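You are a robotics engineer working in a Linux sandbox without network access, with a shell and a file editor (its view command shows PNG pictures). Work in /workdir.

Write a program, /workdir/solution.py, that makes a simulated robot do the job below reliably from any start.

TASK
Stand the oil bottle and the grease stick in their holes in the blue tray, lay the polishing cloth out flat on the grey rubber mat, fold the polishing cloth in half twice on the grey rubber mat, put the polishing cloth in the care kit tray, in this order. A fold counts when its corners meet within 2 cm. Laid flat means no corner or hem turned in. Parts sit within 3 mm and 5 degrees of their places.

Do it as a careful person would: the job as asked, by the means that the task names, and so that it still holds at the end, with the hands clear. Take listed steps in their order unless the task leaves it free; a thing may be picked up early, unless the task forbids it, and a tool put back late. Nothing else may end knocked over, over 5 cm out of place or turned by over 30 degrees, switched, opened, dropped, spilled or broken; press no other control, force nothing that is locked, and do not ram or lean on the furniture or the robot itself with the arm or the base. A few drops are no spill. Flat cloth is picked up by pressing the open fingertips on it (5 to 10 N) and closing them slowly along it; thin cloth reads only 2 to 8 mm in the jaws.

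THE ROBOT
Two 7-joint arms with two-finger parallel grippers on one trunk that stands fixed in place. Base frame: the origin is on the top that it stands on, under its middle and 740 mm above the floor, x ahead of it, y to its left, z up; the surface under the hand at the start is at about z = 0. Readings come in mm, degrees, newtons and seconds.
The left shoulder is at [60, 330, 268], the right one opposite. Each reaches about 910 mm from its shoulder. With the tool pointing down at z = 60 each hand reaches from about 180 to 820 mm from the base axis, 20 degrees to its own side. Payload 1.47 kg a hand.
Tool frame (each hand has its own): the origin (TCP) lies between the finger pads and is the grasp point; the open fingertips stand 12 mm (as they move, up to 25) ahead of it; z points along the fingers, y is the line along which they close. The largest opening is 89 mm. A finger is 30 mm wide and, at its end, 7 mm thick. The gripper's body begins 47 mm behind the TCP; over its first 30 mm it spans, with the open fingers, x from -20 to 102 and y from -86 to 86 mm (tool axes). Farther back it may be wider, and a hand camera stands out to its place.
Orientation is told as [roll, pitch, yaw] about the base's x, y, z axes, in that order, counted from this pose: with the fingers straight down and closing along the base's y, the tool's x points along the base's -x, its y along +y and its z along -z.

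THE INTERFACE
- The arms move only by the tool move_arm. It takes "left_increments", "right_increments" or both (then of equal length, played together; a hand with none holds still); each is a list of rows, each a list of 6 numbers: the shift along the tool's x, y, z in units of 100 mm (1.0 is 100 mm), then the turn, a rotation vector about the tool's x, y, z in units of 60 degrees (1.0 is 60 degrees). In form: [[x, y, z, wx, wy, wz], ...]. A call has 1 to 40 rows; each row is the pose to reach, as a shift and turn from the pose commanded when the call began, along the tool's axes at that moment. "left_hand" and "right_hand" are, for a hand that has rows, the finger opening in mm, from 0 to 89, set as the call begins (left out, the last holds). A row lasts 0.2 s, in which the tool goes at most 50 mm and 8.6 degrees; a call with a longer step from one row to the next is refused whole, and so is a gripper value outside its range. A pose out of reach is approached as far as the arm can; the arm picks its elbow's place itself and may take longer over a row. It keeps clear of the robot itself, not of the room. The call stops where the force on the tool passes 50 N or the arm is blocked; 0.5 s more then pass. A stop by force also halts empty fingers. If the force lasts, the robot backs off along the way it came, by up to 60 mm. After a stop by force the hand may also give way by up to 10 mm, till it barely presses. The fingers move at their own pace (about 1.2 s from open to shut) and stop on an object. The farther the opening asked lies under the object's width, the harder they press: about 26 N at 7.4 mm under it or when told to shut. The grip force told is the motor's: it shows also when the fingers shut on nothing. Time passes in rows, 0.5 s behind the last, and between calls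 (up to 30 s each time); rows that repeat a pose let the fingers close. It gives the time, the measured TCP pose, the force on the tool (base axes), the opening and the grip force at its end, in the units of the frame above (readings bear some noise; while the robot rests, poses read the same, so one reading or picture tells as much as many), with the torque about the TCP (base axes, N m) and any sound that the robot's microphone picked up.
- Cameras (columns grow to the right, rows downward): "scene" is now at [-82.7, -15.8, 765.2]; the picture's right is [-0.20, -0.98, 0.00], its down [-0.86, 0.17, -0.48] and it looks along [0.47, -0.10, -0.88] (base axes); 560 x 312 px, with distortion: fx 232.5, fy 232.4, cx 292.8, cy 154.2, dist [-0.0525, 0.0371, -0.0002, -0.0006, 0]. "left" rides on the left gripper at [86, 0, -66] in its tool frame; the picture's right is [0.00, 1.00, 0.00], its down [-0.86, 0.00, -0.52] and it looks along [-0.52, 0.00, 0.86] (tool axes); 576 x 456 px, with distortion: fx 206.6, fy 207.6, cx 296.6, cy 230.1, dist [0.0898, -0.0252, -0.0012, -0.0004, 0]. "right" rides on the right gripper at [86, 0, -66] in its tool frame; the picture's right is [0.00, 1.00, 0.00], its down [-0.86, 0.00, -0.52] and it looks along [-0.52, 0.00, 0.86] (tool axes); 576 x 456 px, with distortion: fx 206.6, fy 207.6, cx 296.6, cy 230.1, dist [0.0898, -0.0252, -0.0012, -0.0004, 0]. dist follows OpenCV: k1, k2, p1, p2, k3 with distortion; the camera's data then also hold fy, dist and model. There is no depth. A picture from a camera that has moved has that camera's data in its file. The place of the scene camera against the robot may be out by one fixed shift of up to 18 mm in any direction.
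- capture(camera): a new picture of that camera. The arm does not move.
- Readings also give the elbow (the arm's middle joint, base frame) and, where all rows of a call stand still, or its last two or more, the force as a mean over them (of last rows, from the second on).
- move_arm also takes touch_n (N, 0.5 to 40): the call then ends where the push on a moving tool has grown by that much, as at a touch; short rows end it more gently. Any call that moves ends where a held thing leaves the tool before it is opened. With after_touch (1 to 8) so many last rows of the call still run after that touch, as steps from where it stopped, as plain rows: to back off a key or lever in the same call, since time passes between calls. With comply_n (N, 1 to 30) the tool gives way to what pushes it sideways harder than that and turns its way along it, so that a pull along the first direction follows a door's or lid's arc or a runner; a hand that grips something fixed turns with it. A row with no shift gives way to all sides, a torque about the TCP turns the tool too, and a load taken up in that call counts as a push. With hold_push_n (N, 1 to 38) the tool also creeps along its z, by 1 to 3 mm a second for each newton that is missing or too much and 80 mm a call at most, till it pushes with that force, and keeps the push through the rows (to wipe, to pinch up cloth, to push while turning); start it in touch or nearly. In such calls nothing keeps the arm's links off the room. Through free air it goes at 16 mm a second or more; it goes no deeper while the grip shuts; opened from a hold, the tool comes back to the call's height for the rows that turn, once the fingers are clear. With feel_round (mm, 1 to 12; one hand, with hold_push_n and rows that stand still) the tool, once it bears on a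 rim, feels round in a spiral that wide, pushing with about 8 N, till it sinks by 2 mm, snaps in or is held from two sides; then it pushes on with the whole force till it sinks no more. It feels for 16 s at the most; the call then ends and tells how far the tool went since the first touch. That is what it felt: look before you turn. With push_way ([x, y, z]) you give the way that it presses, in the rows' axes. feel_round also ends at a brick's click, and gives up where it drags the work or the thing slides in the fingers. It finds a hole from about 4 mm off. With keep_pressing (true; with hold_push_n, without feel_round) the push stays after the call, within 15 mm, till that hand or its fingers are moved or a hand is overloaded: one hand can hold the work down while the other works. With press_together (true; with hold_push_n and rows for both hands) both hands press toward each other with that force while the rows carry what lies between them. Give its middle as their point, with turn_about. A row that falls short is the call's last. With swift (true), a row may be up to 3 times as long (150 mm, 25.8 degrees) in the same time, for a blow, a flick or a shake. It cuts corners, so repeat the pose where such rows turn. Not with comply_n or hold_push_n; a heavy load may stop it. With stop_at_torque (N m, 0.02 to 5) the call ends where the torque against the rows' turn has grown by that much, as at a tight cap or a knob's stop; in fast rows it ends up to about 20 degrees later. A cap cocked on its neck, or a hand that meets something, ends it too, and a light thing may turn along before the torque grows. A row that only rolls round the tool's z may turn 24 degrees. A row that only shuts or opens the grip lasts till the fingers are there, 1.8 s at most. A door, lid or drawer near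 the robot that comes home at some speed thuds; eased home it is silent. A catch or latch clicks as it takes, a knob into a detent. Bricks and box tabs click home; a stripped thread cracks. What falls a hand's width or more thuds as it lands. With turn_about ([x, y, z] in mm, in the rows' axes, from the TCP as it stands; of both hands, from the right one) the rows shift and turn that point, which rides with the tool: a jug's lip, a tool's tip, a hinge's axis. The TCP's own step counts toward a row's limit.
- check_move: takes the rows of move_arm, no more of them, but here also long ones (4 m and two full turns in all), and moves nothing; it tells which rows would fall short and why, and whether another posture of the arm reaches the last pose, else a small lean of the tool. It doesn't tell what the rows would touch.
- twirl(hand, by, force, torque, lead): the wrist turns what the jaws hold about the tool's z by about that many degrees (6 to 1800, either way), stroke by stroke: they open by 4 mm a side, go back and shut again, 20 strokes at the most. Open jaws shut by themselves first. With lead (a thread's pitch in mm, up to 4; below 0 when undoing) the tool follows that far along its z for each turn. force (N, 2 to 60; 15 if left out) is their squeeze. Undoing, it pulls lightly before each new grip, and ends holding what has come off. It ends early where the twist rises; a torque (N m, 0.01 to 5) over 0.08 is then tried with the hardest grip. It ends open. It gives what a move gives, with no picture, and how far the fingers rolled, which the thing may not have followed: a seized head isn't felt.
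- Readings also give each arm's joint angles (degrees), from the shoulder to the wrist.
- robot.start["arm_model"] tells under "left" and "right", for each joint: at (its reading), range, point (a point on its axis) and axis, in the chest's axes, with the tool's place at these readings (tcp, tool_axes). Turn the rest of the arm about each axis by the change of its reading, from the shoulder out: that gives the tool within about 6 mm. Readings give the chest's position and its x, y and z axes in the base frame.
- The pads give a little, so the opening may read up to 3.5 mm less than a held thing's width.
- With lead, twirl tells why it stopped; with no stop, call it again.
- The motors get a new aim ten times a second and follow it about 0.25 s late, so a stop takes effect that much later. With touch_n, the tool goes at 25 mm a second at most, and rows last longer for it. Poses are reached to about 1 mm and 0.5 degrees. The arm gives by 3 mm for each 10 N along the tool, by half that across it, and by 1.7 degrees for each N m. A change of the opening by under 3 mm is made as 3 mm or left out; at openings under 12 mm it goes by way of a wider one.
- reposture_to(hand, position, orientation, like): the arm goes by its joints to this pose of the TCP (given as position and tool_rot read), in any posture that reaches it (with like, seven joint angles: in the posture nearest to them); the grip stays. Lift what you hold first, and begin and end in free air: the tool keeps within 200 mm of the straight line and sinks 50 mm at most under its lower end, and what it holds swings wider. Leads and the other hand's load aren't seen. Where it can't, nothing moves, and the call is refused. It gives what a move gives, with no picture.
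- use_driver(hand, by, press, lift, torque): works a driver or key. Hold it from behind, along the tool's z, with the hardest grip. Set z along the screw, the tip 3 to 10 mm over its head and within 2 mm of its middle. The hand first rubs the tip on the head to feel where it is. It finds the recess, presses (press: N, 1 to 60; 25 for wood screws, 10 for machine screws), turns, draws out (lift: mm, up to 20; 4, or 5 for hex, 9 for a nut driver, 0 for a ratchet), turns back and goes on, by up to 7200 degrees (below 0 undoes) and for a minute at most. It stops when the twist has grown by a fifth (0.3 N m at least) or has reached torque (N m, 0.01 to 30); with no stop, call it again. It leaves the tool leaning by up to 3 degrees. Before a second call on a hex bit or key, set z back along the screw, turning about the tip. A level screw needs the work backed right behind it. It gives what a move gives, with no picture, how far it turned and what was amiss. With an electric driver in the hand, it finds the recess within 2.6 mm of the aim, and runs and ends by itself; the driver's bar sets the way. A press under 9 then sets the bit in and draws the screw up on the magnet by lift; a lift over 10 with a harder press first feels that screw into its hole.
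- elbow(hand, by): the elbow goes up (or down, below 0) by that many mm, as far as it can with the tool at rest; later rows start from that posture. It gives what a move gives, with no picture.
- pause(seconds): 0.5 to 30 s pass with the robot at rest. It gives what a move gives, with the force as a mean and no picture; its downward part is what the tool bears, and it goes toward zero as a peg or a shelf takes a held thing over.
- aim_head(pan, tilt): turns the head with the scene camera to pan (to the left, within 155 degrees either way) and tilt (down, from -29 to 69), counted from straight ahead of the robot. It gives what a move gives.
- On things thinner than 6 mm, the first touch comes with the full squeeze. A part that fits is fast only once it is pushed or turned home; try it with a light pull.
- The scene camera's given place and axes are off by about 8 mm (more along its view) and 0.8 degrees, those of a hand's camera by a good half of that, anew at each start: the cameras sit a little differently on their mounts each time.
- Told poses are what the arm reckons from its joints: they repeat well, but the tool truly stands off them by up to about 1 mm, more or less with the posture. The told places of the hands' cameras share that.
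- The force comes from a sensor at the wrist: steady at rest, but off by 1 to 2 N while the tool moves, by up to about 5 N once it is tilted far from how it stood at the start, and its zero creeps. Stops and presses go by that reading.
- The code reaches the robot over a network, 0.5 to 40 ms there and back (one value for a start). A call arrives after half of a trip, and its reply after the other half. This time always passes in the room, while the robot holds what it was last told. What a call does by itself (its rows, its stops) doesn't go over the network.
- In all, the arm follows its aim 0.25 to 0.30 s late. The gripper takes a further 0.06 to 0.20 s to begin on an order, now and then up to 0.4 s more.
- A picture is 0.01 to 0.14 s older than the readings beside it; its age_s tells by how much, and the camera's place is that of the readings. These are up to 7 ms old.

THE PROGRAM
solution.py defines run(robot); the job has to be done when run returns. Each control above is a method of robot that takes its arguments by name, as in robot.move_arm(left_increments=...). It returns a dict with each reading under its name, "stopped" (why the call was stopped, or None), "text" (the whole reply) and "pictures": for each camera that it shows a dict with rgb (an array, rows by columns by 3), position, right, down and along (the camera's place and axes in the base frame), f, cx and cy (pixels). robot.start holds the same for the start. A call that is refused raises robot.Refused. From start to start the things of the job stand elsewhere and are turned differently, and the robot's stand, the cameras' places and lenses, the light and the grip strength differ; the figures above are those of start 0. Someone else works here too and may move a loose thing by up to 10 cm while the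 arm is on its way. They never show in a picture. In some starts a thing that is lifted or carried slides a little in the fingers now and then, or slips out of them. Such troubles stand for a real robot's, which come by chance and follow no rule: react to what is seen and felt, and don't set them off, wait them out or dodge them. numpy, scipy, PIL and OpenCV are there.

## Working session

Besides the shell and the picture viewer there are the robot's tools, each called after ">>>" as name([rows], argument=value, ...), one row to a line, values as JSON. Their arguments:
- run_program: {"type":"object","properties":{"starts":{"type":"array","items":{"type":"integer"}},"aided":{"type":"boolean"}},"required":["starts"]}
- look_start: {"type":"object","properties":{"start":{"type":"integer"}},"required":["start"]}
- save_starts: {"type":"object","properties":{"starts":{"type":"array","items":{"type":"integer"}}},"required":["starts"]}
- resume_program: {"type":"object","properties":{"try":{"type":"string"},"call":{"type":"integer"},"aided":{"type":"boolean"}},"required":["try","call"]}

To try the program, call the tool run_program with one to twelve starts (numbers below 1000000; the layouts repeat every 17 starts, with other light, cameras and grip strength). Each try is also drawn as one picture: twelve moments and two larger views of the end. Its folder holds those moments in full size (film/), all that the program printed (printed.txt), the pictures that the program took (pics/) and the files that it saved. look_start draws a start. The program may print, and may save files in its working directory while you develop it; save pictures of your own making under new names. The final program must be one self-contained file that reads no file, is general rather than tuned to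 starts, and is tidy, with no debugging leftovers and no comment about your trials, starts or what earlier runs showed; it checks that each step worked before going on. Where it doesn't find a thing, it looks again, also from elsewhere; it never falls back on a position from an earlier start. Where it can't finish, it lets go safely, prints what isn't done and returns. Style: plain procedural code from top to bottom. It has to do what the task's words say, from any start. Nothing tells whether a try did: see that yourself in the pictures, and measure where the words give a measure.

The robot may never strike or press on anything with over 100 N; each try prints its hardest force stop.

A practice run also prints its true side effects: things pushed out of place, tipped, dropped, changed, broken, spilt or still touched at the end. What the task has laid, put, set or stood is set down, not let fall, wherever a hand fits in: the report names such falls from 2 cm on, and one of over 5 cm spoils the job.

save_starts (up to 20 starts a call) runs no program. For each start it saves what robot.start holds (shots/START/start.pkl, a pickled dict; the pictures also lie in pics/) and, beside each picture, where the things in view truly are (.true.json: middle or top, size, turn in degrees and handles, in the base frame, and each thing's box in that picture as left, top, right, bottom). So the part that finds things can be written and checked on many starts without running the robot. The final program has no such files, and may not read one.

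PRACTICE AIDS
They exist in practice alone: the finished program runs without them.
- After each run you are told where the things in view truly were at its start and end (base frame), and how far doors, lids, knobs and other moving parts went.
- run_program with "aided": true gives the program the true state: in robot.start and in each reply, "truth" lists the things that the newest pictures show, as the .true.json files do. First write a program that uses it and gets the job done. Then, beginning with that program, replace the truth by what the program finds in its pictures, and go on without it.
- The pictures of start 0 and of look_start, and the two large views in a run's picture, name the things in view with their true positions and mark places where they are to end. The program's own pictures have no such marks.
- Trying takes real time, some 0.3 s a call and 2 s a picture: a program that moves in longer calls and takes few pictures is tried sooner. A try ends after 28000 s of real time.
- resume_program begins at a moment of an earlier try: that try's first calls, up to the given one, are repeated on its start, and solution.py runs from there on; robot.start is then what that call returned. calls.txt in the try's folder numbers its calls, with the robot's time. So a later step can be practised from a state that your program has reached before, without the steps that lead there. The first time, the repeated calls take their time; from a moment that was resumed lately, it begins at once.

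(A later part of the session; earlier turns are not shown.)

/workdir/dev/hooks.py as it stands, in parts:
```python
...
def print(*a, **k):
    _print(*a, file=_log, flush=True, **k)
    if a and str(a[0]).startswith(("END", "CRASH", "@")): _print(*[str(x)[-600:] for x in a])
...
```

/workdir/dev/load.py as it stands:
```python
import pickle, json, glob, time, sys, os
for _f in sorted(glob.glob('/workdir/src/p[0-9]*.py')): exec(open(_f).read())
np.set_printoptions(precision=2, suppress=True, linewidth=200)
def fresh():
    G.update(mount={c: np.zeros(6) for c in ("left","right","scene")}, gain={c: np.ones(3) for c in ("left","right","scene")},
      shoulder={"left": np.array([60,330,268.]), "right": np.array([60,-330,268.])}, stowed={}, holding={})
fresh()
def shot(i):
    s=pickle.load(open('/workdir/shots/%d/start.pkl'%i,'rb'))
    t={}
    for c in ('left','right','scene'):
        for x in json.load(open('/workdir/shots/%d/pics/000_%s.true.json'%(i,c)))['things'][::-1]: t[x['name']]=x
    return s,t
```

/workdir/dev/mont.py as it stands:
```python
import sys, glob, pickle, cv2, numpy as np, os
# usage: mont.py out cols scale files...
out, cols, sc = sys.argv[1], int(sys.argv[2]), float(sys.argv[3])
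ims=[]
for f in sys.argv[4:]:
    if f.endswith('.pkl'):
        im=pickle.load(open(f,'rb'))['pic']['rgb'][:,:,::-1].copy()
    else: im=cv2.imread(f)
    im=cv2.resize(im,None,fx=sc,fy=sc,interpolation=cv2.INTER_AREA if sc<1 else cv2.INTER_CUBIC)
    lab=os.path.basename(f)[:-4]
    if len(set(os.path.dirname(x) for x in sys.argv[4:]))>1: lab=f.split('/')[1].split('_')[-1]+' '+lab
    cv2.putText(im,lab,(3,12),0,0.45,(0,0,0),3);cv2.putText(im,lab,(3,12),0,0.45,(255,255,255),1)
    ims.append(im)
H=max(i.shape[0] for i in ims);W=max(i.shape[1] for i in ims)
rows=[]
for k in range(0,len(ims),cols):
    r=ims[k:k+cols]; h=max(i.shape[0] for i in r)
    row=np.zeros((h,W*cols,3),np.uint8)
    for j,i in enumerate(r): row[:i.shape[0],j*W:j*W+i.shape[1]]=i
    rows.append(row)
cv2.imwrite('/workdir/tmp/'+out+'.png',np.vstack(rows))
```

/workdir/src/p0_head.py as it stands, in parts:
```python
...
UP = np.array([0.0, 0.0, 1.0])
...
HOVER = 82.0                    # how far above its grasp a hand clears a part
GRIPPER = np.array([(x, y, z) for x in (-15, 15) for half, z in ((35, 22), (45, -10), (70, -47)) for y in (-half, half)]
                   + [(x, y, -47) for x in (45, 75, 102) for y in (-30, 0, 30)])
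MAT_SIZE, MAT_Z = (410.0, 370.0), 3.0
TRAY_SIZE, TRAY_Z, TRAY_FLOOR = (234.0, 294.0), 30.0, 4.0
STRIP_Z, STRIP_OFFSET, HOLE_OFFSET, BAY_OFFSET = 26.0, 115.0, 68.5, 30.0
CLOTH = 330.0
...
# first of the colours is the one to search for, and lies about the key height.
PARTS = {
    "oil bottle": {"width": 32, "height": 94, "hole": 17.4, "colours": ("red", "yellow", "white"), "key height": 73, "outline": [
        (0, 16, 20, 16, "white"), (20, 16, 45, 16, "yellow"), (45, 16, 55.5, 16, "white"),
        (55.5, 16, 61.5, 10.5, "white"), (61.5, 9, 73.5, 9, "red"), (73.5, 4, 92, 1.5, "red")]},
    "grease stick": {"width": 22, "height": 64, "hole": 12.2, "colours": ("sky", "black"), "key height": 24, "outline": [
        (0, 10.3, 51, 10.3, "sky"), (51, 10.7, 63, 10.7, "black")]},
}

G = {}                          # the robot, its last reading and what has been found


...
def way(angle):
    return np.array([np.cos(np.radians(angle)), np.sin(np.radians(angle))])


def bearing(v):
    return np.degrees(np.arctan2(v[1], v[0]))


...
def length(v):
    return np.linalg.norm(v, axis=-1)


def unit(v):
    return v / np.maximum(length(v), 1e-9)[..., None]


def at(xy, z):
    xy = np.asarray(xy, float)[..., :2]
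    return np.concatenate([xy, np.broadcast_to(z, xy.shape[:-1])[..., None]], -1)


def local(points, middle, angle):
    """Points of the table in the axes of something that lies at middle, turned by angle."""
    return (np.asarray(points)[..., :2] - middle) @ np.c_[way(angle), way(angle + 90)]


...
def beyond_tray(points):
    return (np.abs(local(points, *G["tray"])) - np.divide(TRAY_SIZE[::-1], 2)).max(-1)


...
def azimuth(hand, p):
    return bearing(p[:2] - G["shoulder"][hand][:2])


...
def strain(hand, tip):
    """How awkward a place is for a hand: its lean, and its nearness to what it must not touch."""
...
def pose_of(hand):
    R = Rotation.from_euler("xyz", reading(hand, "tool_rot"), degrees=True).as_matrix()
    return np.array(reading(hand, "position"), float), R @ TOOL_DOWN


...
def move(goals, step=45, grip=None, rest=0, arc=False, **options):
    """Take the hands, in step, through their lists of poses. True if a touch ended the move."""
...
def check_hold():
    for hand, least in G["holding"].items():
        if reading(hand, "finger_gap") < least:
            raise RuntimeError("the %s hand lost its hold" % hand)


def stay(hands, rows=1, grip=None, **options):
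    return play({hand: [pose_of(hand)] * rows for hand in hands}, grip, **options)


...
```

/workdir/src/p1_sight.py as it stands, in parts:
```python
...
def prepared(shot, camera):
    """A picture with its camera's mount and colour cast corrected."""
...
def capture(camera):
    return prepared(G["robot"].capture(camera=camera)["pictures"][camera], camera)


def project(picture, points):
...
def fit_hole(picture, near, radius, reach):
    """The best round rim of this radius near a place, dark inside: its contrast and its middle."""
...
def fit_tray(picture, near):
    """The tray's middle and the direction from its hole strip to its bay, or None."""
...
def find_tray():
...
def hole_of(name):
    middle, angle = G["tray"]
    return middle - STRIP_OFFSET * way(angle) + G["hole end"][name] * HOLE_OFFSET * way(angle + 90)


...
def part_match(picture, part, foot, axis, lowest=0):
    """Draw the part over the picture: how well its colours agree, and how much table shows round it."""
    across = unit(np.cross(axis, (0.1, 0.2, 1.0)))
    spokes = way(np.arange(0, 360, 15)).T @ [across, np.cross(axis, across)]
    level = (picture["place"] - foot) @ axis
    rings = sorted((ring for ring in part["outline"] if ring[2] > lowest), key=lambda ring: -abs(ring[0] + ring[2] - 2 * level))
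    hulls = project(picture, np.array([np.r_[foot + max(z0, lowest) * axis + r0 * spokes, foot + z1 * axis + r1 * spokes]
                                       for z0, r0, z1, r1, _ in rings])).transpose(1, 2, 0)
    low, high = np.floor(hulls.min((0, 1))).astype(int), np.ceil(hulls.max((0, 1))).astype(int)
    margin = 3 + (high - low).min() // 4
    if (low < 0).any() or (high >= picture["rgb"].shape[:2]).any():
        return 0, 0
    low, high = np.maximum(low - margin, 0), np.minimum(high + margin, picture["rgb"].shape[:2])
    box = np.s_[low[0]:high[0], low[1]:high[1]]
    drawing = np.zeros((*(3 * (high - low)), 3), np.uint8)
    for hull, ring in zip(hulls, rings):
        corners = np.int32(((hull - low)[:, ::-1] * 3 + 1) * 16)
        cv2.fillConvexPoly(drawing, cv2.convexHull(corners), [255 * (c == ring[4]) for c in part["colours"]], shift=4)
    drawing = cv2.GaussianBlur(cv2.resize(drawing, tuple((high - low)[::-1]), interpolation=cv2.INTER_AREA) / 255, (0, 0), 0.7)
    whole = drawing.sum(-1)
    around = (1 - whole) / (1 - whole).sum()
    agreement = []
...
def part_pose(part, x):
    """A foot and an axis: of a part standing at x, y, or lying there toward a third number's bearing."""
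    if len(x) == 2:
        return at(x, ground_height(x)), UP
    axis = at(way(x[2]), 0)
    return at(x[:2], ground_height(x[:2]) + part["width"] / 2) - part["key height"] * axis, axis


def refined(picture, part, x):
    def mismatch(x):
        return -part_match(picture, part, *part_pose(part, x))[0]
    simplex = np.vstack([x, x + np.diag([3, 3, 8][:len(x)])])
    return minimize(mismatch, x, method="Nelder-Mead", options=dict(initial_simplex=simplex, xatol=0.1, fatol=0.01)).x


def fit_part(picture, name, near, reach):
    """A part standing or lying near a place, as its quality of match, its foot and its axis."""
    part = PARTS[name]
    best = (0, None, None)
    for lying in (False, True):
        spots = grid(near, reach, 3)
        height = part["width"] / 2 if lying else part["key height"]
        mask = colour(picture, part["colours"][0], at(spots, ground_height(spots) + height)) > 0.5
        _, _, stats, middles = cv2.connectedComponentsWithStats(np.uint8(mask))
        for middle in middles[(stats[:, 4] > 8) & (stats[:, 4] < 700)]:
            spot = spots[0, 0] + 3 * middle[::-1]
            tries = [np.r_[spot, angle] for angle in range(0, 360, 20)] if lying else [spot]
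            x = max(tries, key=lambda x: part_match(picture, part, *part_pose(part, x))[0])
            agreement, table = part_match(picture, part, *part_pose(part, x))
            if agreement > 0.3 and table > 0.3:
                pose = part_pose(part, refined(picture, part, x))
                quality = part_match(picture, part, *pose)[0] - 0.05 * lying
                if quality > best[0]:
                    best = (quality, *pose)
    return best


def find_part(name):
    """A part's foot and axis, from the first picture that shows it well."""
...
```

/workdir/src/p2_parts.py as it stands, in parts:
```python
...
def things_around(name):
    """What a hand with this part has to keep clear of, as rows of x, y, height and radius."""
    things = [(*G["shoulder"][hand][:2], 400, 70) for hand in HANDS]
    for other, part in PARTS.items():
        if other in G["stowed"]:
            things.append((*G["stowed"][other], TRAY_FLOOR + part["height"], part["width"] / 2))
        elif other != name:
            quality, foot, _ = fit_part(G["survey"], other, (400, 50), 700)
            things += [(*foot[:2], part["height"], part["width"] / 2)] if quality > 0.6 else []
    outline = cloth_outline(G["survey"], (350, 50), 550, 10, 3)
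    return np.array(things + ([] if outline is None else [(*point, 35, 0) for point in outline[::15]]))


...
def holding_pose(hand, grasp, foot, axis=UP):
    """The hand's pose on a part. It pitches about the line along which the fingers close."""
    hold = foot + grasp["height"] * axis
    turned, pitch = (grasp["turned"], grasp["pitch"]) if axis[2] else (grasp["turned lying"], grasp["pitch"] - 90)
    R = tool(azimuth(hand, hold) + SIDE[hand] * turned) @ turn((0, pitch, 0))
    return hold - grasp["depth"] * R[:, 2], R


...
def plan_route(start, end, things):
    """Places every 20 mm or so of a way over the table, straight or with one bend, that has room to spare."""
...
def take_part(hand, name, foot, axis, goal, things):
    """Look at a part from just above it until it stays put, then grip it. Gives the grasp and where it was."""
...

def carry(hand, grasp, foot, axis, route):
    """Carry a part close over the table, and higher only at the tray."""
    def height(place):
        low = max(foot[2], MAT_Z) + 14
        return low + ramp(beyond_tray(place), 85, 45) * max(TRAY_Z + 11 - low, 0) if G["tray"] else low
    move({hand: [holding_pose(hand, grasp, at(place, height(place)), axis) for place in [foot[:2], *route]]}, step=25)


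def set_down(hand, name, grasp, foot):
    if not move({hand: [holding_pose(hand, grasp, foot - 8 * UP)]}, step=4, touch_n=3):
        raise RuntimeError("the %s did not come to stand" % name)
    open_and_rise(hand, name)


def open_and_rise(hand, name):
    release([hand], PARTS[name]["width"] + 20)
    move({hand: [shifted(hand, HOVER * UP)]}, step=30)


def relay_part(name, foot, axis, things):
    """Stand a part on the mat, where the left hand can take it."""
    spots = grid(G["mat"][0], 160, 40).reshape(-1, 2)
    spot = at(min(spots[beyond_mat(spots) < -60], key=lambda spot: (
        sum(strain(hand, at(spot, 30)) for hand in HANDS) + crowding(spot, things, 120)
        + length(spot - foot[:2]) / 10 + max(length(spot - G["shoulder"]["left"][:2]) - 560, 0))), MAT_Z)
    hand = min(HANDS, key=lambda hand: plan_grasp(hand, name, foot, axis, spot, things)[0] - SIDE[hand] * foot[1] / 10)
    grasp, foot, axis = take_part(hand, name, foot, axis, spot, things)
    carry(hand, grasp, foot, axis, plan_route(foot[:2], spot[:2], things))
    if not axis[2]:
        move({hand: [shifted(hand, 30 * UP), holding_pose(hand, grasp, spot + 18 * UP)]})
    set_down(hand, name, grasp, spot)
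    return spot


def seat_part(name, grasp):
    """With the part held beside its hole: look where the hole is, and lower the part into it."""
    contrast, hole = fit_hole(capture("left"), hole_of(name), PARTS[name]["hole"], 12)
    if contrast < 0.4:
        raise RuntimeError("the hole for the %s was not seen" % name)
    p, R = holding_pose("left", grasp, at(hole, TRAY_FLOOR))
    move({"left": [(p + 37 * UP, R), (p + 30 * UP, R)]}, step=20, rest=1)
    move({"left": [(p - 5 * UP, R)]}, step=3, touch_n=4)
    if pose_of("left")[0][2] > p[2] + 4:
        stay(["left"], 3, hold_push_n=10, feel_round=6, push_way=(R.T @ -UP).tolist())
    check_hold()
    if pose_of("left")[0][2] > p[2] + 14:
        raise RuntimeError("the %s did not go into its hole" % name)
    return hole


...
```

View /workdir/tmp/a.png

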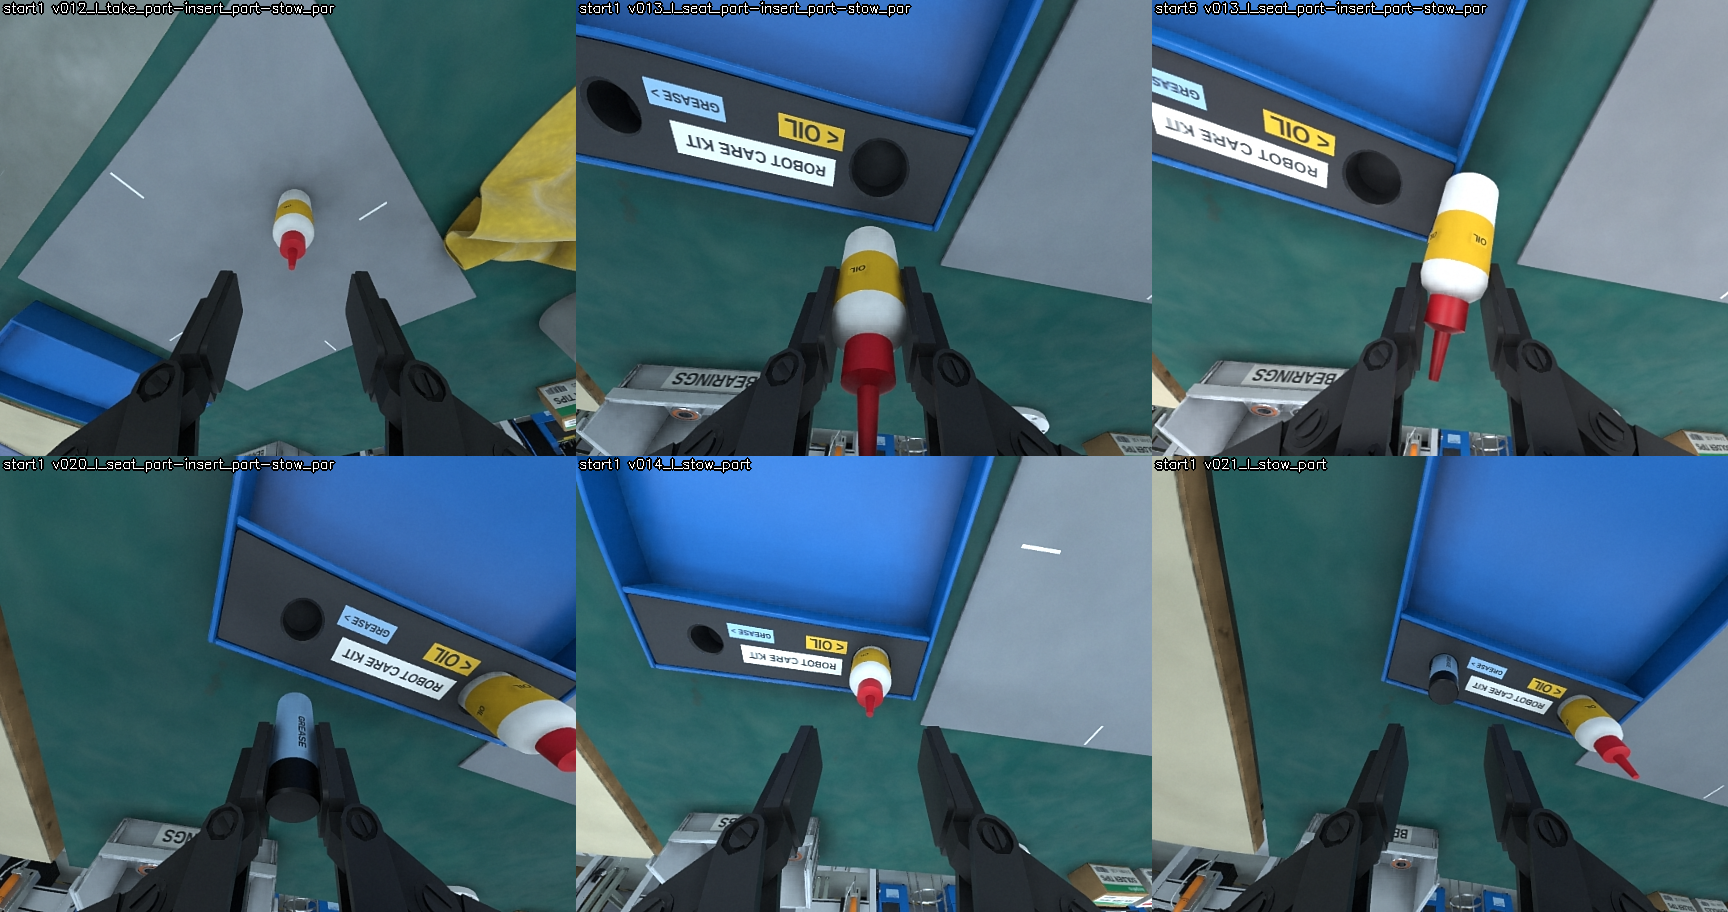

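```bash
cd /workdir; python3 - <<'E'
s=open('src/p1_sight.py').read()
s=s.replace('''    if (low < 0).any() or (high >= picture["rgb"].shape[:2]).any():
        return 0, 0
    low, high = np.maximum(low - margin, 0), np.minimum(high + margin, picture["rgb"].shape[:2])
''','''    if (low < -margin).any() or (high >= np.add(picture["rgb"].shape[:2], margin)).any() or (high - low).max() > 330:
        return 0, 0
    low, high = np.maximum(low - margin, 0), np.minimum(high + margin, picture["rgb"].shape[:2])
''')
s=s.replace('''def refined(picture, part, x):
    def mismatch(x):
        return -part_match(picture, part, *part_pose(part, x))[0]
    simplex = np.vstack([x, x + np.diag([3, 3, 8][:len(x)])])
    return minimize(mismatch, x, method="Nelder-Mead", options=dict(initial_simplex=simplex, xatol=0.1, fatol=0.01)).x
''','''def climb(quality, x):
    """The best quality near a first guess, and where it is."""
    simplex = np.vstack([x, x + np.diag([3, 3, 8][:len(x)])])
    result = minimize(lambda x: -quality(x), x, method="Nelder-Mead",
                      options=dict(initial_simplex=simplex, xatol=0.1, fatol=0.01))
    return -result.fun, result.x


def fit_upright(picture, name, foot, lowest=0):
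    """An upright part whose foot is at a known height: its quality of match and its place."""
    return climb(lambda x: part_match(picture, PARTS[name], at(x, foot[2]), UP, lowest)[0], foot[:2])
''')
s=s.replace('''                pose = part_pose(part, refined(picture, part, x))
                quality = part_match(picture, part, *pose)[0] - 0.05 * lying
                if quality > best[0]:
                    best = (quality, *pose)''','''                quality, x = climb(lambda x: part_match(picture, part, *part_pose(part, x))[0] - 0.05 * lying, x)
                if quality > best[0]:
                    best = (quality, *part_pose(part, x))''')
open('src/p1_sight.py','w').write(s)
E
cat > tmp/t8.py <<'E'
exec(open('/workdir/dev/load.py').read())
TN={"oil bottle":"rail oil bottle","grease stick":"grease stick"}
STRIP_Z=26.5
for f in sorted(glob.glob('runs/038_*/v*_l_seat*.pkl')+glob.glob('runs/038_*/v*_take*.pkl')):
    d=pickle.load(open(f,'rb')); G.update(d['G']); G['reading']=d['reading']; pic=prepared(d['pic'],d['cam']); h=d['cam']
    p,R=pose_of(h); yaw=bearing(-R[:,0])
    n=min(PARTS,key=lambda n:length(np.array(d['all'][TN[n]]['centre'])[:2]-p[:2]))
    t=np.array(d['all'][TN[n]]['centre'],float); foot=t-UP*PARTS[n]['height']/2
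    if d['all'][TN[n]]['tilt']>5: continue
    if 'seat' in f:
        q,x=fit_upright(pic,n,at(p+12*R[:,2],p[2]+12*R[2,2]-TRAY_Z-way(np.degrees(np.arccos(-R[2,2])))@(13,15)))
        c,hole=fit_hole(pic,hole_of(n),PARTS[n]['hole'],12)
        T=d['all']['care kit tray bay']; a=T['yaw']-90
        th=np.array(T['top'][:2])-145*way(a)+G['hole end'][n]*68.5*way(a+90)
        print(f[9:22],'SEAT',n[:3],'q%.2f'%q,'part-TCP',local(x,(p+12*R[:,2])[:2],yaw).round(1),'part err',local(x,foot[:2],yaw).round(1),'c%.2f'%c,'hole err',local(hole,th,yaw).round(1),'rel',(local(x,foot[:2],yaw)-local(hole,th,yaw)).round(1))
    else:
        q,x=fit_upright(pic,n,foot)
        print(f[9:22],h,n[:3],'q%.2f'%q,'z',foot[2],'err',local(x,foot[:2],yaw).round(1))
E
python3 tmp/t8.py
```

```text
start1/v009_r right oil q0.97 z 0.0 err [ 2.3 -1.5]
start1/v012_l left oil q0.98 z 3.0 err [ 4.1 -2.2]
start1/v013_l SEAT oil q0.91 part-TCP [ 2.7 -1.8] part err [ 7.3 -2.2] c0.73 hole err [-0.6 -2.4] rel [8.  0.3]
start1/v017_r right gre q0.98 z 0.0 err [ 1.3 -0.9]
start1/v019_l left gre q0.94 z 3.0 err [ 1.3 -2.3]
start1/v020_l SEAT gre q0.92 part-TCP [ 0.3 -1.8] part err [ 3.2 -2.3] c0.76 hole err [-1.  -2.1] rel [ 4.2 -0.2]
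start12/v009_ right oil q0.93 z 0.0 err [2.3 1.8]
start12/v012_ left oil q0.98 z 3.0 err [2.7 2.5]
start12/v013_ SEAT oil q0.92 part-TCP [3.3 2.2] part err [5.4 2.3] c0.72 hole err [0.3 1.6] rel [5.1 0.6]
start12/v024_ left oil q0.89 z 6.0 err [3.8 2.4]
start12/v025_ SEAT oil q0.63 part-TCP [-4.5  2.5] part err [-9.1  3.6] c0.00 hole err [-49.1  21.1] rel [ 40.1 -17.5]
start12/v035_ right gre q0.97 z 0.0 err [-0.5 -0.2]
start12/v037_ left gre q0.95 z 3.0 err [1.7 1.8]
start12/v038_ SEAT gre q0.96 part-TCP [0.3 2.1] part err [2.5 2.4] c0.76 hole err [0.5 1.9] rel [1.9 0.6]
start27/v009_ right oil q0.98 z 0.0 err [2.6 0.6]
start27/v012_ left oil q0.98 z 3.0 err [2.  0.3]
start27/v015_ left oil q0.97 z 3.0 err [2.3 0. ]
start27/v016_ SEAT oil q0.91 part-TCP [2.1 1.2] part err [4.8 0. ] c0.69 hole err [-1.1 -0.6] rel [5.9 0.6]
start27/v019_ right gre q0.97 z 0.0 err [0.3 0.3]
start27/v021_ left gre q0.97 z 3.0 err [0.  0.5]
start27/v029_ left gre q0.97 z 3.0 err [0.9 0. ]
start3/v009_r right oil q0.97 z 0.0 err [3.1 0.2]
start3/v012_l left oil q0.98 z 3.0 err [ 2.5 -0.6]
start3/v013_l SEAT oil q0.85 part-TCP [ 7.1 -0.2] part err [ 8.3 -0.3] c0.68 hole err [-1.2 -0.2] rel [ 9.4 -0.1]
start3/v016_r right gre q0.97 z 0.0 err [ 0.6 -0.1]
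start3/v018_l left gre q0.96 z 3.0 err [-0.   0.5]
start3/v021_l left gre q0.98 z 3.0 err [0.4 1. ]
start3/v022_l SEAT gre q0.93 part-TCP [-0.2 -0. ] part err [-0.6  0.1] c0.74 hole err [0.  0.6] rel [-0.7 -0.6]
start5/v009_r right oil q0.97 z 0.0 err [2.3 0.2]
start5/v012_l left oil q0.98 z 3.0 err [4.4 0.6]
start5/v016_l left oil q0.98 z 3.0 err [3.  0.8]
start5/v017_l SEAT oil q0.91 part-TCP [3.5 0.7] part err [7.6 0.2] c0.71 hole err [1.  0.7] rel [ 6.6 -0.5]
start5/v020_r right gre q0.96 z 0.0 err [ 0.7 -0.9]
start5/v022_l left gre q0.96 z 3.0 err [ 1.8 -0.4]
start5/v023_l SEAT gre q0.94 part-TCP [0.3 0.4] part err [2.3 0.8] c0.76 hole err [2.2 2.6] rel [ 0.2 -1.8]
start8/v009_r right oil q0.97 z 0.0 err [ 3.1 -1.8]
start8/v012_l left oil q0.98 z 3.0 err [ 3.5 -2.5]
start8/v013_l SEAT oil q0.91 part-TCP [ 2.1 -2.5] part err [ 5.4 -1.9] c0.72 hole err [ 0.3 -1.8] rel [ 5.1 -0.2]
start8/v020_l left oil q0.91 z 6.0 err [ 3.3 -1.5]
start8/v021_l SEAT oil q0.64 part-TCP [-3.7 -1.7] part err [-9.2 -1.3] c0.00 hole err [-49.8  22.2] rel [ 40.5 -23.5]
start8/v028_l left oil q0.91 z 6.0 err [ 3.4 -1. ]
start8/v029_l SEAT oil q0.64 part-TCP [-5.1 -2.3] part err [-8.8 -2.2] c0.00 hole err [-47.6  20.1] rel [ 38.8 -22.2]
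start8/v031_r right gre q0.98 z 0.0 err [-0.3 -1.5]
start8/v033_l left gre q0.95 z 3.0 err [ 1.9 -1.7]
start8/v034_l SEAT gre q0.94 part-TCP [-0.  -1.4] part err [ 1.7 -1.2] c0.76 hole err [-0.7 -1. ] rel [ 2.4 -0.2]
```

```bash
cd /workdir; cat > tmp/t9.py <<'E'
exec(open('/workdir/dev/load.py').read())
TN={"oil bottle":"rail oil bottle","grease stick":"grease stick"}
def mk(n,p):
    if n[0]=='o': return dict(PARTS[n],outline=[(0,p[10],p[0],p[10],"white"),(p[0],p[10],p[1],p[10],"yellow"),(p[1],p[10],p[2],p[10],"white"),(p[2],p[10],p[3],p[4],"white"),(p[3],p[5],p[6],p[5],"red"),(p[6],p[7],p[8],p[9],"red")])
    return dict(PARTS[n],outline=[(p[3],p[4],p[0],p[4],"sky"),(p[0],p[1],p[2],p[1],"black")])
P0={"oil bottle":[22,47,57,64,10.5,9,76,3.5,94,1.5,16],"grease stick":[52,11,64,0,10.7]}
V={n:[] for n in PARTS}
for f in sorted(glob.glob('runs/038_*/v*_l_seat*.pkl')+glob.glob('runs/038_*/v*_take*.pkl')):
    d=pickle.load(open(f,'rb')); G.update(d['G']); G['reading']=d['reading']; pic=prepared(d['pic'],d['cam']); h=d['cam']
    p,R=pose_of(h); yaw=bearing(-R[:,0])
    n=min(PARTS,key=lambda n:length(np.array(d['all'][TN[n]]['centre'])[:2]-p[:2]))
    t=np.array(d['all'][TN[n]]['centre'],float); foot=t-UP*PARTS[n]['height']/2
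    if d['all'][TN[n]]['tilt']>1 or foot[2]==6 or 10<foot[2]<30: continue
    q,x=fit_upright(pic,n,foot)
    lat=local(x,foot[:2],yaw)[1]
    V[n].append((pic,foot+at(lat*way(yaw+90),0),yaw,f[9:24]))
for n in PARTS:
    p=np.array(P0[n],float)
    f=lambda p:-np.mean([part_match(v[0],mk(n,p),v[1],UP)[0] for v in V[n]])
    for it in range(2):
        r=minimize(f,p,method='Nelder-Mead',options=dict(initial_simplex=np.vstack([p,p+np.eye(len(p))]),maxfev=400)); p=r.x
    print(n,p.round(1),r.fun); PARTS[n]=mk(n,p)
    for v in V[n]:
        q,x=fit_upright(v[0],n,v[1]); print('  ',v[3],'%.2f'%q,local(x,v[1][:2],v[2]).round(1))
E
time python3 tmp/t9.py
```

```text
oil bottle [26.  52.  51.5 65.3  6.6  8.4 76.7  3.5 93.9  1.6 15.6] -0.9506015472702769
   start1/v009_r_t 0.97 [-0.8  0.3]
   start1/v012_l_t 0.98 [1.  0.1]
   start1/v013_l_s 0.96 [ 1. -0.]
   start12/v009_r_ 0.92 [ 0.9 -0.2]
   start12/v012_l_ 0.98 [0.1 0.1]
   start12/v013_l_ 0.95 [0.4 0.3]
   start27/v009_r_ 0.97 [0.1 0.1]
   start27/v012_l_ 0.98 [-1.1 -0. ]
   start27/v015_l_ 0.98 [-0.9 -0.2]
   start27/v016_l_ 0.94 [-0.8 -0.3]
   start3/v009_r_t 0.97 [0.1 0.2]
   start3/v012_l_t 0.99 [-1.5  0.1]
   start3/v013_l_s 0.90 [-0.5 -0.1]
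   start5/v009_r_t 0.96 [-0.5  0.2]
   start5/v012_l_t 0.98 [ 1.4 -0. ]
   start5/v016_l_t 0.98 [-0.  -0.3]
   start5/v017_l_s 0.96 [ 1.7 -0.3]
   start8/v009_r_t 0.97 [-0.4  0.1]
   start8/v012_l_t 0.98 [0.5 0. ]
   start8/v013_l_s 0.95 [0.2 0. ]
grease stick [52.4 10.6 63.3  1.7  9.9] -0.9538545611154249
   start1/v017_r_t 0.98 [ 0.4 -0. ]
   start1/v019_l_t 0.95 [ 0.4 -0.1]
   start1/v020_l_s 0.92 [0. 0.]
   start12/v035_r_ 0.98 [-1.5  0.1]
   start12/v037_l_ 0.96 [0.9 0. ]
   start12/v038_l_ 0.95 [1.3 0.1]
   start27/v019_r_ 0.98 [-0.4  0. ]
   start27/v021_l_ 0.97 [-0.8 -0. ]
   start27/v029_l_ 0.97 [ 0.  -0.1]
   start3/v016_r_t 0.98 [-0.1  0. ]
   start3/v018_l_t 0.97 [-0.9  0.2]
   start3/v021_l_t 0.98 [-0.4 -0.1]
   start3/v022_l_s 0.93 [-2.4  0.1]
   start5/v020_r_t 0.96 [-0.2  0. ]
   start5/v022_l_t 0.96 [0.9 0. ]
   start5/v023_l_s 0.94 [ 0.1 -0. ]
   start8/v031_r_t 0.98 [-0.9  0. ]
   start8/v033_l_t 0.96 [1.1 0.1]
   start8/v034_l_s 0.94 [0.4 0. ]
real	0m29.059s
user	0m28.531s
sys	0m0.672s
```

```bash
cd /workdir; sed -i 's/\[22,47,57,64,10.5,9,76,3.5,94,1.5,16\]/[26,52,60,65.5,11,8.6,76.7,3.5,94,1.6,15.7]/' tmp/t9.py; cat >> tmp/t9.py <<'E'
tiles=[]
for n,ks in (("oil bottle",(2,5,19)),("grease stick",(2,5,18))):
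  for k in ks:
    pic,foot,yaw,_=V[n][k]; q,x=fit_upright(pic,n,foot); foot=at(x,foot[2])
    im=np.uint8(np.clip(pic['rgb'][210:456,240:360,::-1]*1.3,0,255)); K=2.5; im=cv2.resize(im,None,fx=K,fy=K,interpolation=cv2.INTER_CUBIC)
    for z0,r0,z1,r1,_ in PARTS[n]['outline']:
        for z,r in ((z0,r0),(z1,r1)):
            p=project(pic,at(foot[:2]+r*way(np.arange(0,360,6)).T,foot[2]+z)).T
            for a in (p-(210,240)+0.5)*K: cv2.circle(im,(int(a[1]),int(a[0])),1,(0,255,0),-1)
    tiles.append(im)
cv2.imwrite('tmp/a.png',np.hstack(tiles))
E
python3 tmp/t9.py | grep -v "^   "
```

```text
oil bottle [26.8 51.8 52.  65.6  2.7  8.4 76.6  3.4 94.2  1.6 15.8] -0.9510084262392485
grease stick [52.4 10.6 63.3  1.7  9.9] -0.9538545611154249
```

View /workdir/tmp/a.png

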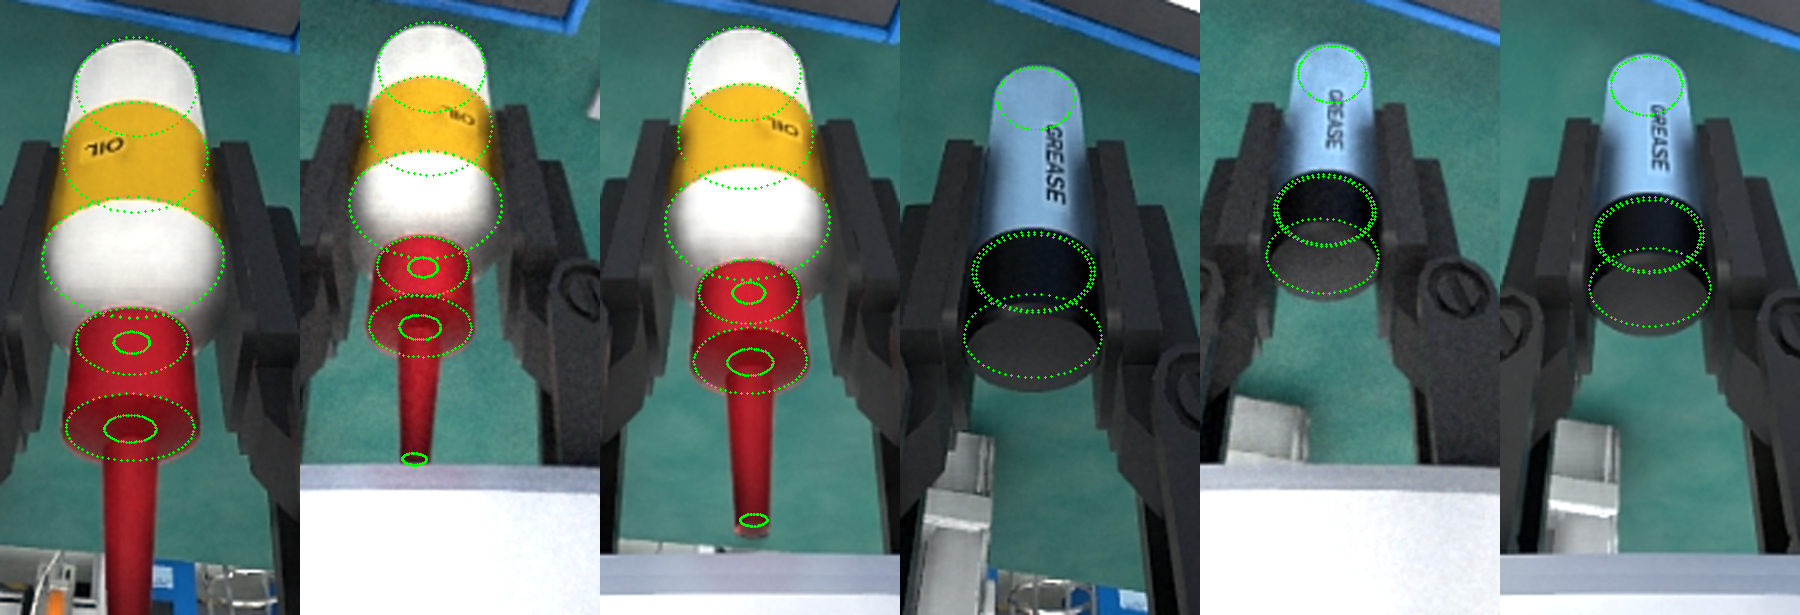

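```bash
cd /workdir; python3 - <<'E'
s=open('src/p0_head.py').read()
a=s.index('PARTS = {'); b=s.index('\nG = {}')
s=s[:a]+'''PARTS = {
    "oil bottle": {
        "width": 32, "height": 94, "hole": 17.4, "colours": ("red", "yellow", "white"), "key height": 75,
        "outline": [(0, 15.8, 26.5, 15.8, "white"), (26.5, 15.8, 52, 15.8, "yellow"), (52, 15.8, 57, 15, "white"),
                    (57, 15, 65.5, 9, "white"), (65.5, 8.5, 76.7, 8.5, "red"), (76.7, 3.4, 94, 1.6, "red")]},
    "grease stick": {
        "width": 22, "height": 64, "hole": 12.2, "colours": ("sky", "black"), "key height": 24,
        "outline": [(1.5, 10, 52.4, 10.3, "sky"), (52.4, 10.6, 64, 10.6, "black")]},
}
'''+s[b:]
s=s.replace('STRIP_Z, STRIP_OFFSET, HOLE_OFFSET, BAY_OFFSET = 26.0, 115.0, 68.5, 30.0','STRIP_Z, HOLE_FLOOR, STRIP_OFFSET, HOLE_OFFSET, BAY_OFFSET = 27.0, 6.0, 115.0, 68.5, 30.0')
open('src/p0_head.py','w').write(s)
E
python3 tmp/t8.py | grep SEAT | grep -v c0.00; grep -n "plan_grasp\|find_part\|TEXT" runs/038_start27/log.txt | tail -7 | cut -c1-330; grep -n "TEXT" runs/038_start{1,8}/log.txt | cut -c1-400
```

```text
start1/v013_l SEAT oil q0.95 part-TCP [-3.5 -1.8] part err [ 1.2 -2.1] c0.73 hole err [-0.6 -2.4] rel [1.8 0.3]
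start1/v020_l SEAT gre q0.92 part-TCP [-1.2 -1.8] part err [ 1.6 -2.3] c0.76 hole err [-1.  -2.1] rel [ 2.6 -0.2]
start12/v013_ SEAT oil q0.94 part-TCP [-2.1  2.4] part err [0.1 2.5] c0.72 hole err [0.3 1.6] rel [-0.2  0.8]
start12/v038_ SEAT gre q0.96 part-TCP [-1.2  2.2] part err [0.9 2.5] c0.76 hole err [0.5 1.9] rel [0.4 0.7]
start27/v016_ SEAT oil q0.93 part-TCP [-3.8  1.1] part err [-1.1 -0. ] c0.69 hole err [-1.1 -0.6] rel [-0.   0.6]
start3/v013_l SEAT oil q0.89 part-TCP [-1.6 -0. ] part err [-0.4 -0.2] c0.68 hole err [-1.2 -0.2] rel [0.7 0. ]
start3/v022_l SEAT gre q0.93 part-TCP [-1.7 -0.1] part err [-2.1  0. ] c0.74 hole err [0.  0.6] rel [-2.1 -0.6]
start5/v017_l SEAT oil q0.95 part-TCP [-2.6  0.5] part err [ 1.6 -0. ] c0.71 hole err [1.  0.7] rel [ 0.6 -0.7]
start5/v023_l SEAT gre q0.94 part-TCP [-1.3  0.4] part err [0.7 0.8] c0.76 hole err [2.2 2.6] rel [-1.5 -1.8]
start8/v013_l SEAT oil q0.94 part-TCP [-3.4 -2.6] part err [-0.1 -2.1] c0.72 hole err [ 0.3 -1.8] rel [-0.3 -0.3]
start8/v034_l SEAT gre q0.95 part-TCP [-1.6 -1.5] part err [ 0.1 -1.3] c0.76 hole err [-0.7 -1. ] rel [ 0.8 -0.3]
148:>> plan_grasp (left, grease stick, [497.4 222.8  14. ], [0.1 1.  0. ], [491.8 163.7   3. ], <(57, 4)>) -> (38.50, {pitch: 75, turned: 180, depth: 20.00, height: 43, turned lying: 270.16}) (cpu 0.0, real 278)
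149:>> plan_grasp (right, grease stick, [497.4 222.8  14. ], [0.1 1.  0. ], [491.8 163.7   3. ], <(57, 4)>) -> (513.90, {pitch: 75, turned: 180, depth: 20.00, height: 43, turned lying: 151.45}) (cpu 0.0, real 278)
150:>> plan_grasp (left, grease stick, [497.4 222.8  14. ], [0.1 1.  0. ], [491.8 163.7   3. ], <(57, 4)>) -> (38.50, {pitch: 75, turned: 180, depth: 20.00, height: 43, turned lying: 270.16}) (cpu 0.0, real 278)
169:>> plan_grasp (left, grease stick, [491.8 163.7   3. ], [0. 0. 1.], [711.4 373.3   4. ], <(57, 4)>) -> (0.00, {pitch: 0, turned: 150, depth: 12, height: 43.00}) (cpu 0.1, real 310)
184:  PIC v030_s_survey-find_part-stow_part
187:     TEXT ['right hand out of reach, approached as far as the arm can: row 12 (row 12: the arm is stretched; short by 39.0 mm and 5.0 degrees)'] [-34.5, -19.5, 8.2, 124.6, 2.8, 74.7, -27.2] [156.8, -70.5, -122.4, 20.5, -53.0, 70.9, 10.3]
188:!! find_part raised the right hand fell short of its aim
runs/038_start1/log.txt:190:     TEXT ["left hand out of reach, approached as far as the arm can: row 12 (row 12: the arm would meet the robot's body; short by 32.0 mm and 7.0 degrees)"] [25.5, -31.7, 59.9, 128.5, 28.8, 71.2, -46.5] [50.6, -42.5, -55.2, 121.7, -33.9, 86.9, -89.0]
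runs/038_start8/log.txt:211:     TEXT ['left hand out of reach, approached as far as the arm can: row 18 (row 18: the arm would meet the other arm; short by 11.0 mm and 2.0 degrees)'] [24.3, 16.9, 71.7, 103.2, -16.8, 71.9, -1.5] [37.8, -33.3, -49.4, 123.4, -24.8, 80.5, 32.8]
runs/038_start8/log.txt:223:     TEXT ['left hand out of reach, approached as far as the arm can: row 24 (row 24: the arm would meet the other arm; short by 18.0 mm and 2.0 degrees)'] [11.6, 9.4, 78.9, 111.5, -10.1, 66.8, -13.7] [30.6, -29.3, -44.7, 123.5, -20.6, 79.2, 71.0]
```

```bash
cd /workdir; sed -n 184,187p runs/038_start27/log.txt | cut -c1-200; python3 - <<'E'
s=open('src/p2_parts.py').read()
a=s.index('def carry('); b=s.index('def set_down(')
s=s[:a]+'''def carry(hand, grasp, axis, places, height):
    move({hand: [holding_pose(hand, grasp, at(place, height), axis) for place in places]}, step=25)


'''+s[b:]
s=s.replace('''    carry(hand, grasp, foot, axis, plan_route(foot[:2], spot[:2], things))
    if not axis[2]:
''','''    route = [foot[:2], *plan_route(foot[:2], spot[:2], things)]
    over_tray = G["tray"] and beyond_tray(route).min() < 40
    carry(hand, grasp, axis, route, OVER_TRAY + 12 if over_tray else max(foot[2], MAT_Z) + LOW)
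    if not axis[2]:
''')
a=s.index('def seat_part(')
s=s[:a]+'''def held_offset(name, grasp, picture):
    """Where the part in the left hand is seen, against where the grasp would have it."""
    p, R = pose_of("left")
    foot = p + grasp["depth"] * R[:, 2] - grasp["height"] * UP
    quality, seen = fit_upright(picture, name, foot)
    if quality < 0.8 or length(seen - foot[:2]) > 6:
        raise RuntimeError("the %s has slid in the fingers" % name)
    return seen - foot[:2]


def seat_part(name, grasp):
    """With the part held beside its hole: look at both, and lower the one into the other."""
    picture = capture("left")
    contrast, hole = fit_hole(picture, hole_of(name), PARTS[name]["hole"], 12)
    if contrast < 0.4:
        raise RuntimeError("the hole for the %s was not seen" % name)
    p, R = holding_pose("left", grasp, at(hole - held_offset(name, grasp, picture), HOLE_FLOOR))
    move({"left": [(p + (OVER_TRAY - HOLE_FLOOR) * UP, R)]}, step=20, rest=1)
    move({"left": [(p - 5 * UP, R)]}, step=3, touch_n=4)
    for feel in ({}, {"feel_round": 6}):
        if pose_of("left")[0][2] > p[2] + 6:
            stay(["left"], 8, hold_push_n=10, push_way=(R.T @ -UP).tolist(), **feel)
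    check_hold()
    if pose_of("left")[0][2] > p[2] + 10:
        raise RuntimeError("the %s did not go into its hole" % name)


def insert_part(name, foot, things):
    grasp, foot, _ = take_part("left", name, foot, UP, at(hole_of(name), HOLE_FLOOR), things)
    beside = hole_of(name) + 50 * way(azimuth("left", hole_of(name)) + grasp["turned"])
    route = np.r_[[foot[:2]], plan_route(foot[:2], beside, things)]
    gate = max(np.argmax(np.r_[beyond_tray(route[:-1]), 0] < 45) - 1, 0)
    carry("left", grasp, UP, route[:gate + 1], foot[2] + LOW)
    try:
        carry("left", grasp, UP, route[[gate]], OVER_TRAY)
        held_offset(name, grasp, capture("left"))
        carry("left", grasp, UP, route[gate:], OVER_TRAY)
        seat_part(name, grasp)
    except RuntimeError:
        check_hold()
        here = pose_of("left")[0][:2]
        if length(here - route[gate]) > 20:
            move({"left": [(at(here, OVER_TRAY + 70), pose_of("left")[1])]}, step=15)
            carry("left", grasp, UP, route[gate:length(route - here).argmin() + 1][::-1], OVER_TRAY + 12)
        set_down("left", name, grasp, at(route[gate], 0))
        raise
    open_and_rise("left", name)


def stands_in_hole(name, picture):
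    quality, seen = fit_upright(picture, name, at(hole_of(name), HOLE_FLOOR), STRIP_Z - HOLE_FLOOR)
    on_top = fit_upright(picture, name, at(seen + 15 * unit(picture["place"][:2] - seen), STRIP_Z))[0]
    return quality > max(on_top, 0.75) and length(seen - hole_of(name)) < 12


def stow_part(name):
    if G["tray"]:
        find_tray()
    if not (G["tray"] and stands_in_hole(name, G["tray picture"])):
        foot, axis = find_part(name)
        things = things_around(name)
        if not axis[2] or foot[1] < -150 or strain("left", foot + 30 * UP) > 20:
            foot = relay_part(name, foot, axis, things)
        find_tray()
        insert_part(name, foot, things)
        if not stands_in_hole(name, capture("left")):
            raise RuntimeError("the %s is not seen standing in its hole" % name)
    G["stowed"][name] = hole_of(name)
'''
s=s.replace('''(*G["stowed"][other], TRAY_FLOOR + part["height"]''','''(*G["stowed"][other], HOLE_FLOOR + part["height"]''')
open('src/p2_parts.py','w').write(s)
s=open('src/p0_head.py').read()
s=s.replace('''GRIPPER = ''','''LOW, OVER_TRAY = 14.0, 46.0     # a carried part's foot above the table, and above the tray
GRIPPER = ''')
open('src/p0_head.py','w').write(s)
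E
cat > tmp/t10.py <<'E'
exec(open('/workdir/dev/load.py').read())
TN={"oil bottle":"rail oil bottle","grease stick":"grease stick"}
for f in sorted(glob.glob('runs/038_*/v*_l_stow*.pkl')+glob.glob('runs/038_*/v*_l_find_tray*.pkl')):
    d=pickle.load(open(f,'rb')); G.update(d['G']); G['reading']=d['reading']; pic=prepared(d['pic'],d['cam']); h=d['cam']
    if not G['tray']: continue
    if 'find_tray' in f: G['tray']=fit_tray(pic,G['tray'][0])
    out=[]
    for name in PARTS:
        quality, seen = fit_upright(pic, name, at(hole_of(name), HOLE_FLOOR), STRIP_Z - HOLE_FLOOR)
        on_top = fit_upright(pic, name, at(seen + 15 * unit(pic["place"][:2] - seen), STRIP_Z))[0]
        out.append('%s %s q%.2f top%.2f off %.1f'%(name[:3],'IN ' if d['all'][TN[name]]['foot_top_z'][0]==6 else 'out',quality,on_top,length(seen-hole_of(name))))
    print(f[9:32],*out)
d=pickle.load(open(glob.glob('runs/038_start27/v030*')[0],'rb')); G.update(d['G']); print(fit_part(prepared(d['pic'],d['cam']),'grease stick',(400,50),700), fit_part(prepared(d['pic'],d['cam']),'grease stick',(594,378),50))
E
python3 tmp/t10.py; python3 dev/mont.py a 1 2.5 runs/038_start27/v030*
```

```text
  PIC v030_s_survey-find_part-stow_part
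>> fit_part (<>, grease stick, (400, 50), 700) -> (0.55, [1104.8 -458.3   11. ], [-0.9  0.3  0. ]) (cpu 0.3, real 330)
  233.5 move_arm<travel | r [ 843.8 -514.9  246.3] [ -6  26 162] F[0 0 0] g88.8/0  r [618 274  53] t0 g [594 378  11] t90
     TEXT ['right hand out of reach, approached as far as the arm can: row 12 (row 12: the arm is stretched; short by 39.0 mm and 5.0 degrees)'] [-34.5, -19.5, 8.2, 124.6, 2.8, 74.7, -27.2] [156.8, -7
start1/v014_l_stow_part oil IN  q0.92 top0.77 off 5.1 gre out q0.42 top0.31 off 88.7
start1/v018_l_find_tray oil IN  q0.89 top0.77 off 1.4 gre out q0.57 top0.47 off 30.0
start1/v021_l_stow_part oil IN  q0.92 top0.73 off 6.5 gre IN  q0.83 top0.75 off 9.4
start12/v014_l_stow_par oil IN  q0.92 top0.77 off 10.7 gre out q0.14 top0.48 off 4.1
start12/v023_l_find_tra oil IN  q0.91 top0.83 off 2.2 gre out q0.11 top0.52 off 6.7
start12/v036_l_find_tra oil IN  q0.86 top0.77 off 2.4 gre out q0.35 top0.64 off 6.0
start12/v039_l_stow_par oil IN  q0.93 top0.74 off 10.5 gre IN  q0.81 top0.74 off 11.5
start27/v014_l_find_tra oil out q0.07 top0.07 off 34.6 gre out q0.55 top0.46 off 27.6
start27/v017_l_stow_par oil IN  q0.92 top0.77 off 6.6 gre out q0.14 top0.54 off 6.7
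start27/v020_l_find_tra oil IN  q0.86 top0.77 off 3.4 gre out q0.55 top0.49 off 27.4
start27/v028_l_find_tra oil IN  q0.85 top0.80 off 2.4 gre out q0.60 top0.50 off 30.5
start3/v014_l_stow_part oil IN  q0.92 top0.70 off 6.1 gre out q0.47 top0.43 off 43.8
start3/v017_l_find_tray oil IN  q0.89 top0.78 off 2.6 gre out q0.62 top0.51 off 31.4
start3/v020_l_find_tray oil IN  q0.89 top0.79 off 2.2 gre out q0.10 top0.54 off 9.4
start3/v023_l_stow_part oil IN  q0.92 top0.74 off 2.6 gre IN  q0.81 top0.71 off 2.9
start5/v015_l_find_tray oil out q0.07 top0.07 off 263.1 gre out q0.58 top0.47 off 29.5
start5/v018_l_stow_part oil IN  q0.91 top0.76 off 4.4 gre out q0.38 top0.40 off 27.6
start5/v021_l_find_tray oil IN  q0.90 top0.78 off 3.6 gre out q0.60 top0.49 off 27.8
start5/v024_l_stow_part oil IN  q0.87 top0.70 off 2.7 gre IN  q0.81 top0.74 off 2.0
start8/v014_l_stow_part oil IN  q0.92 top0.77 off 9.2 gre out q0.14 top0.42 off 1.1
start8/v019_l_find_tray oil IN  q0.91 top0.83 off 2.4 gre out q0.66 top0.55 off 29.0
start8/v027_l_find_tray oil IN  q0.91 top0.84 off 1.9 gre out q0.61 top0.52 off 30.2
start8/v032_l_find_tray oil IN  q0.89 top0.77 off 0.9 gre out q0.64 top0.52 off 27.3
start8/v035_l_stow_part oil IN  q0.91 top0.72 off 16.6 gre IN  q0.83 top0.74 off 19.7
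(np.float64(0.5456677552597684), array([1107.2 , -455.89,   11.  ]), array([-0.97,  0.25,  0.  ])) (np.float64(0.42351517771541003), array([637.28, 355.25,  38.  ]), array([-0.3 , -0.95,  0.  ]))
```

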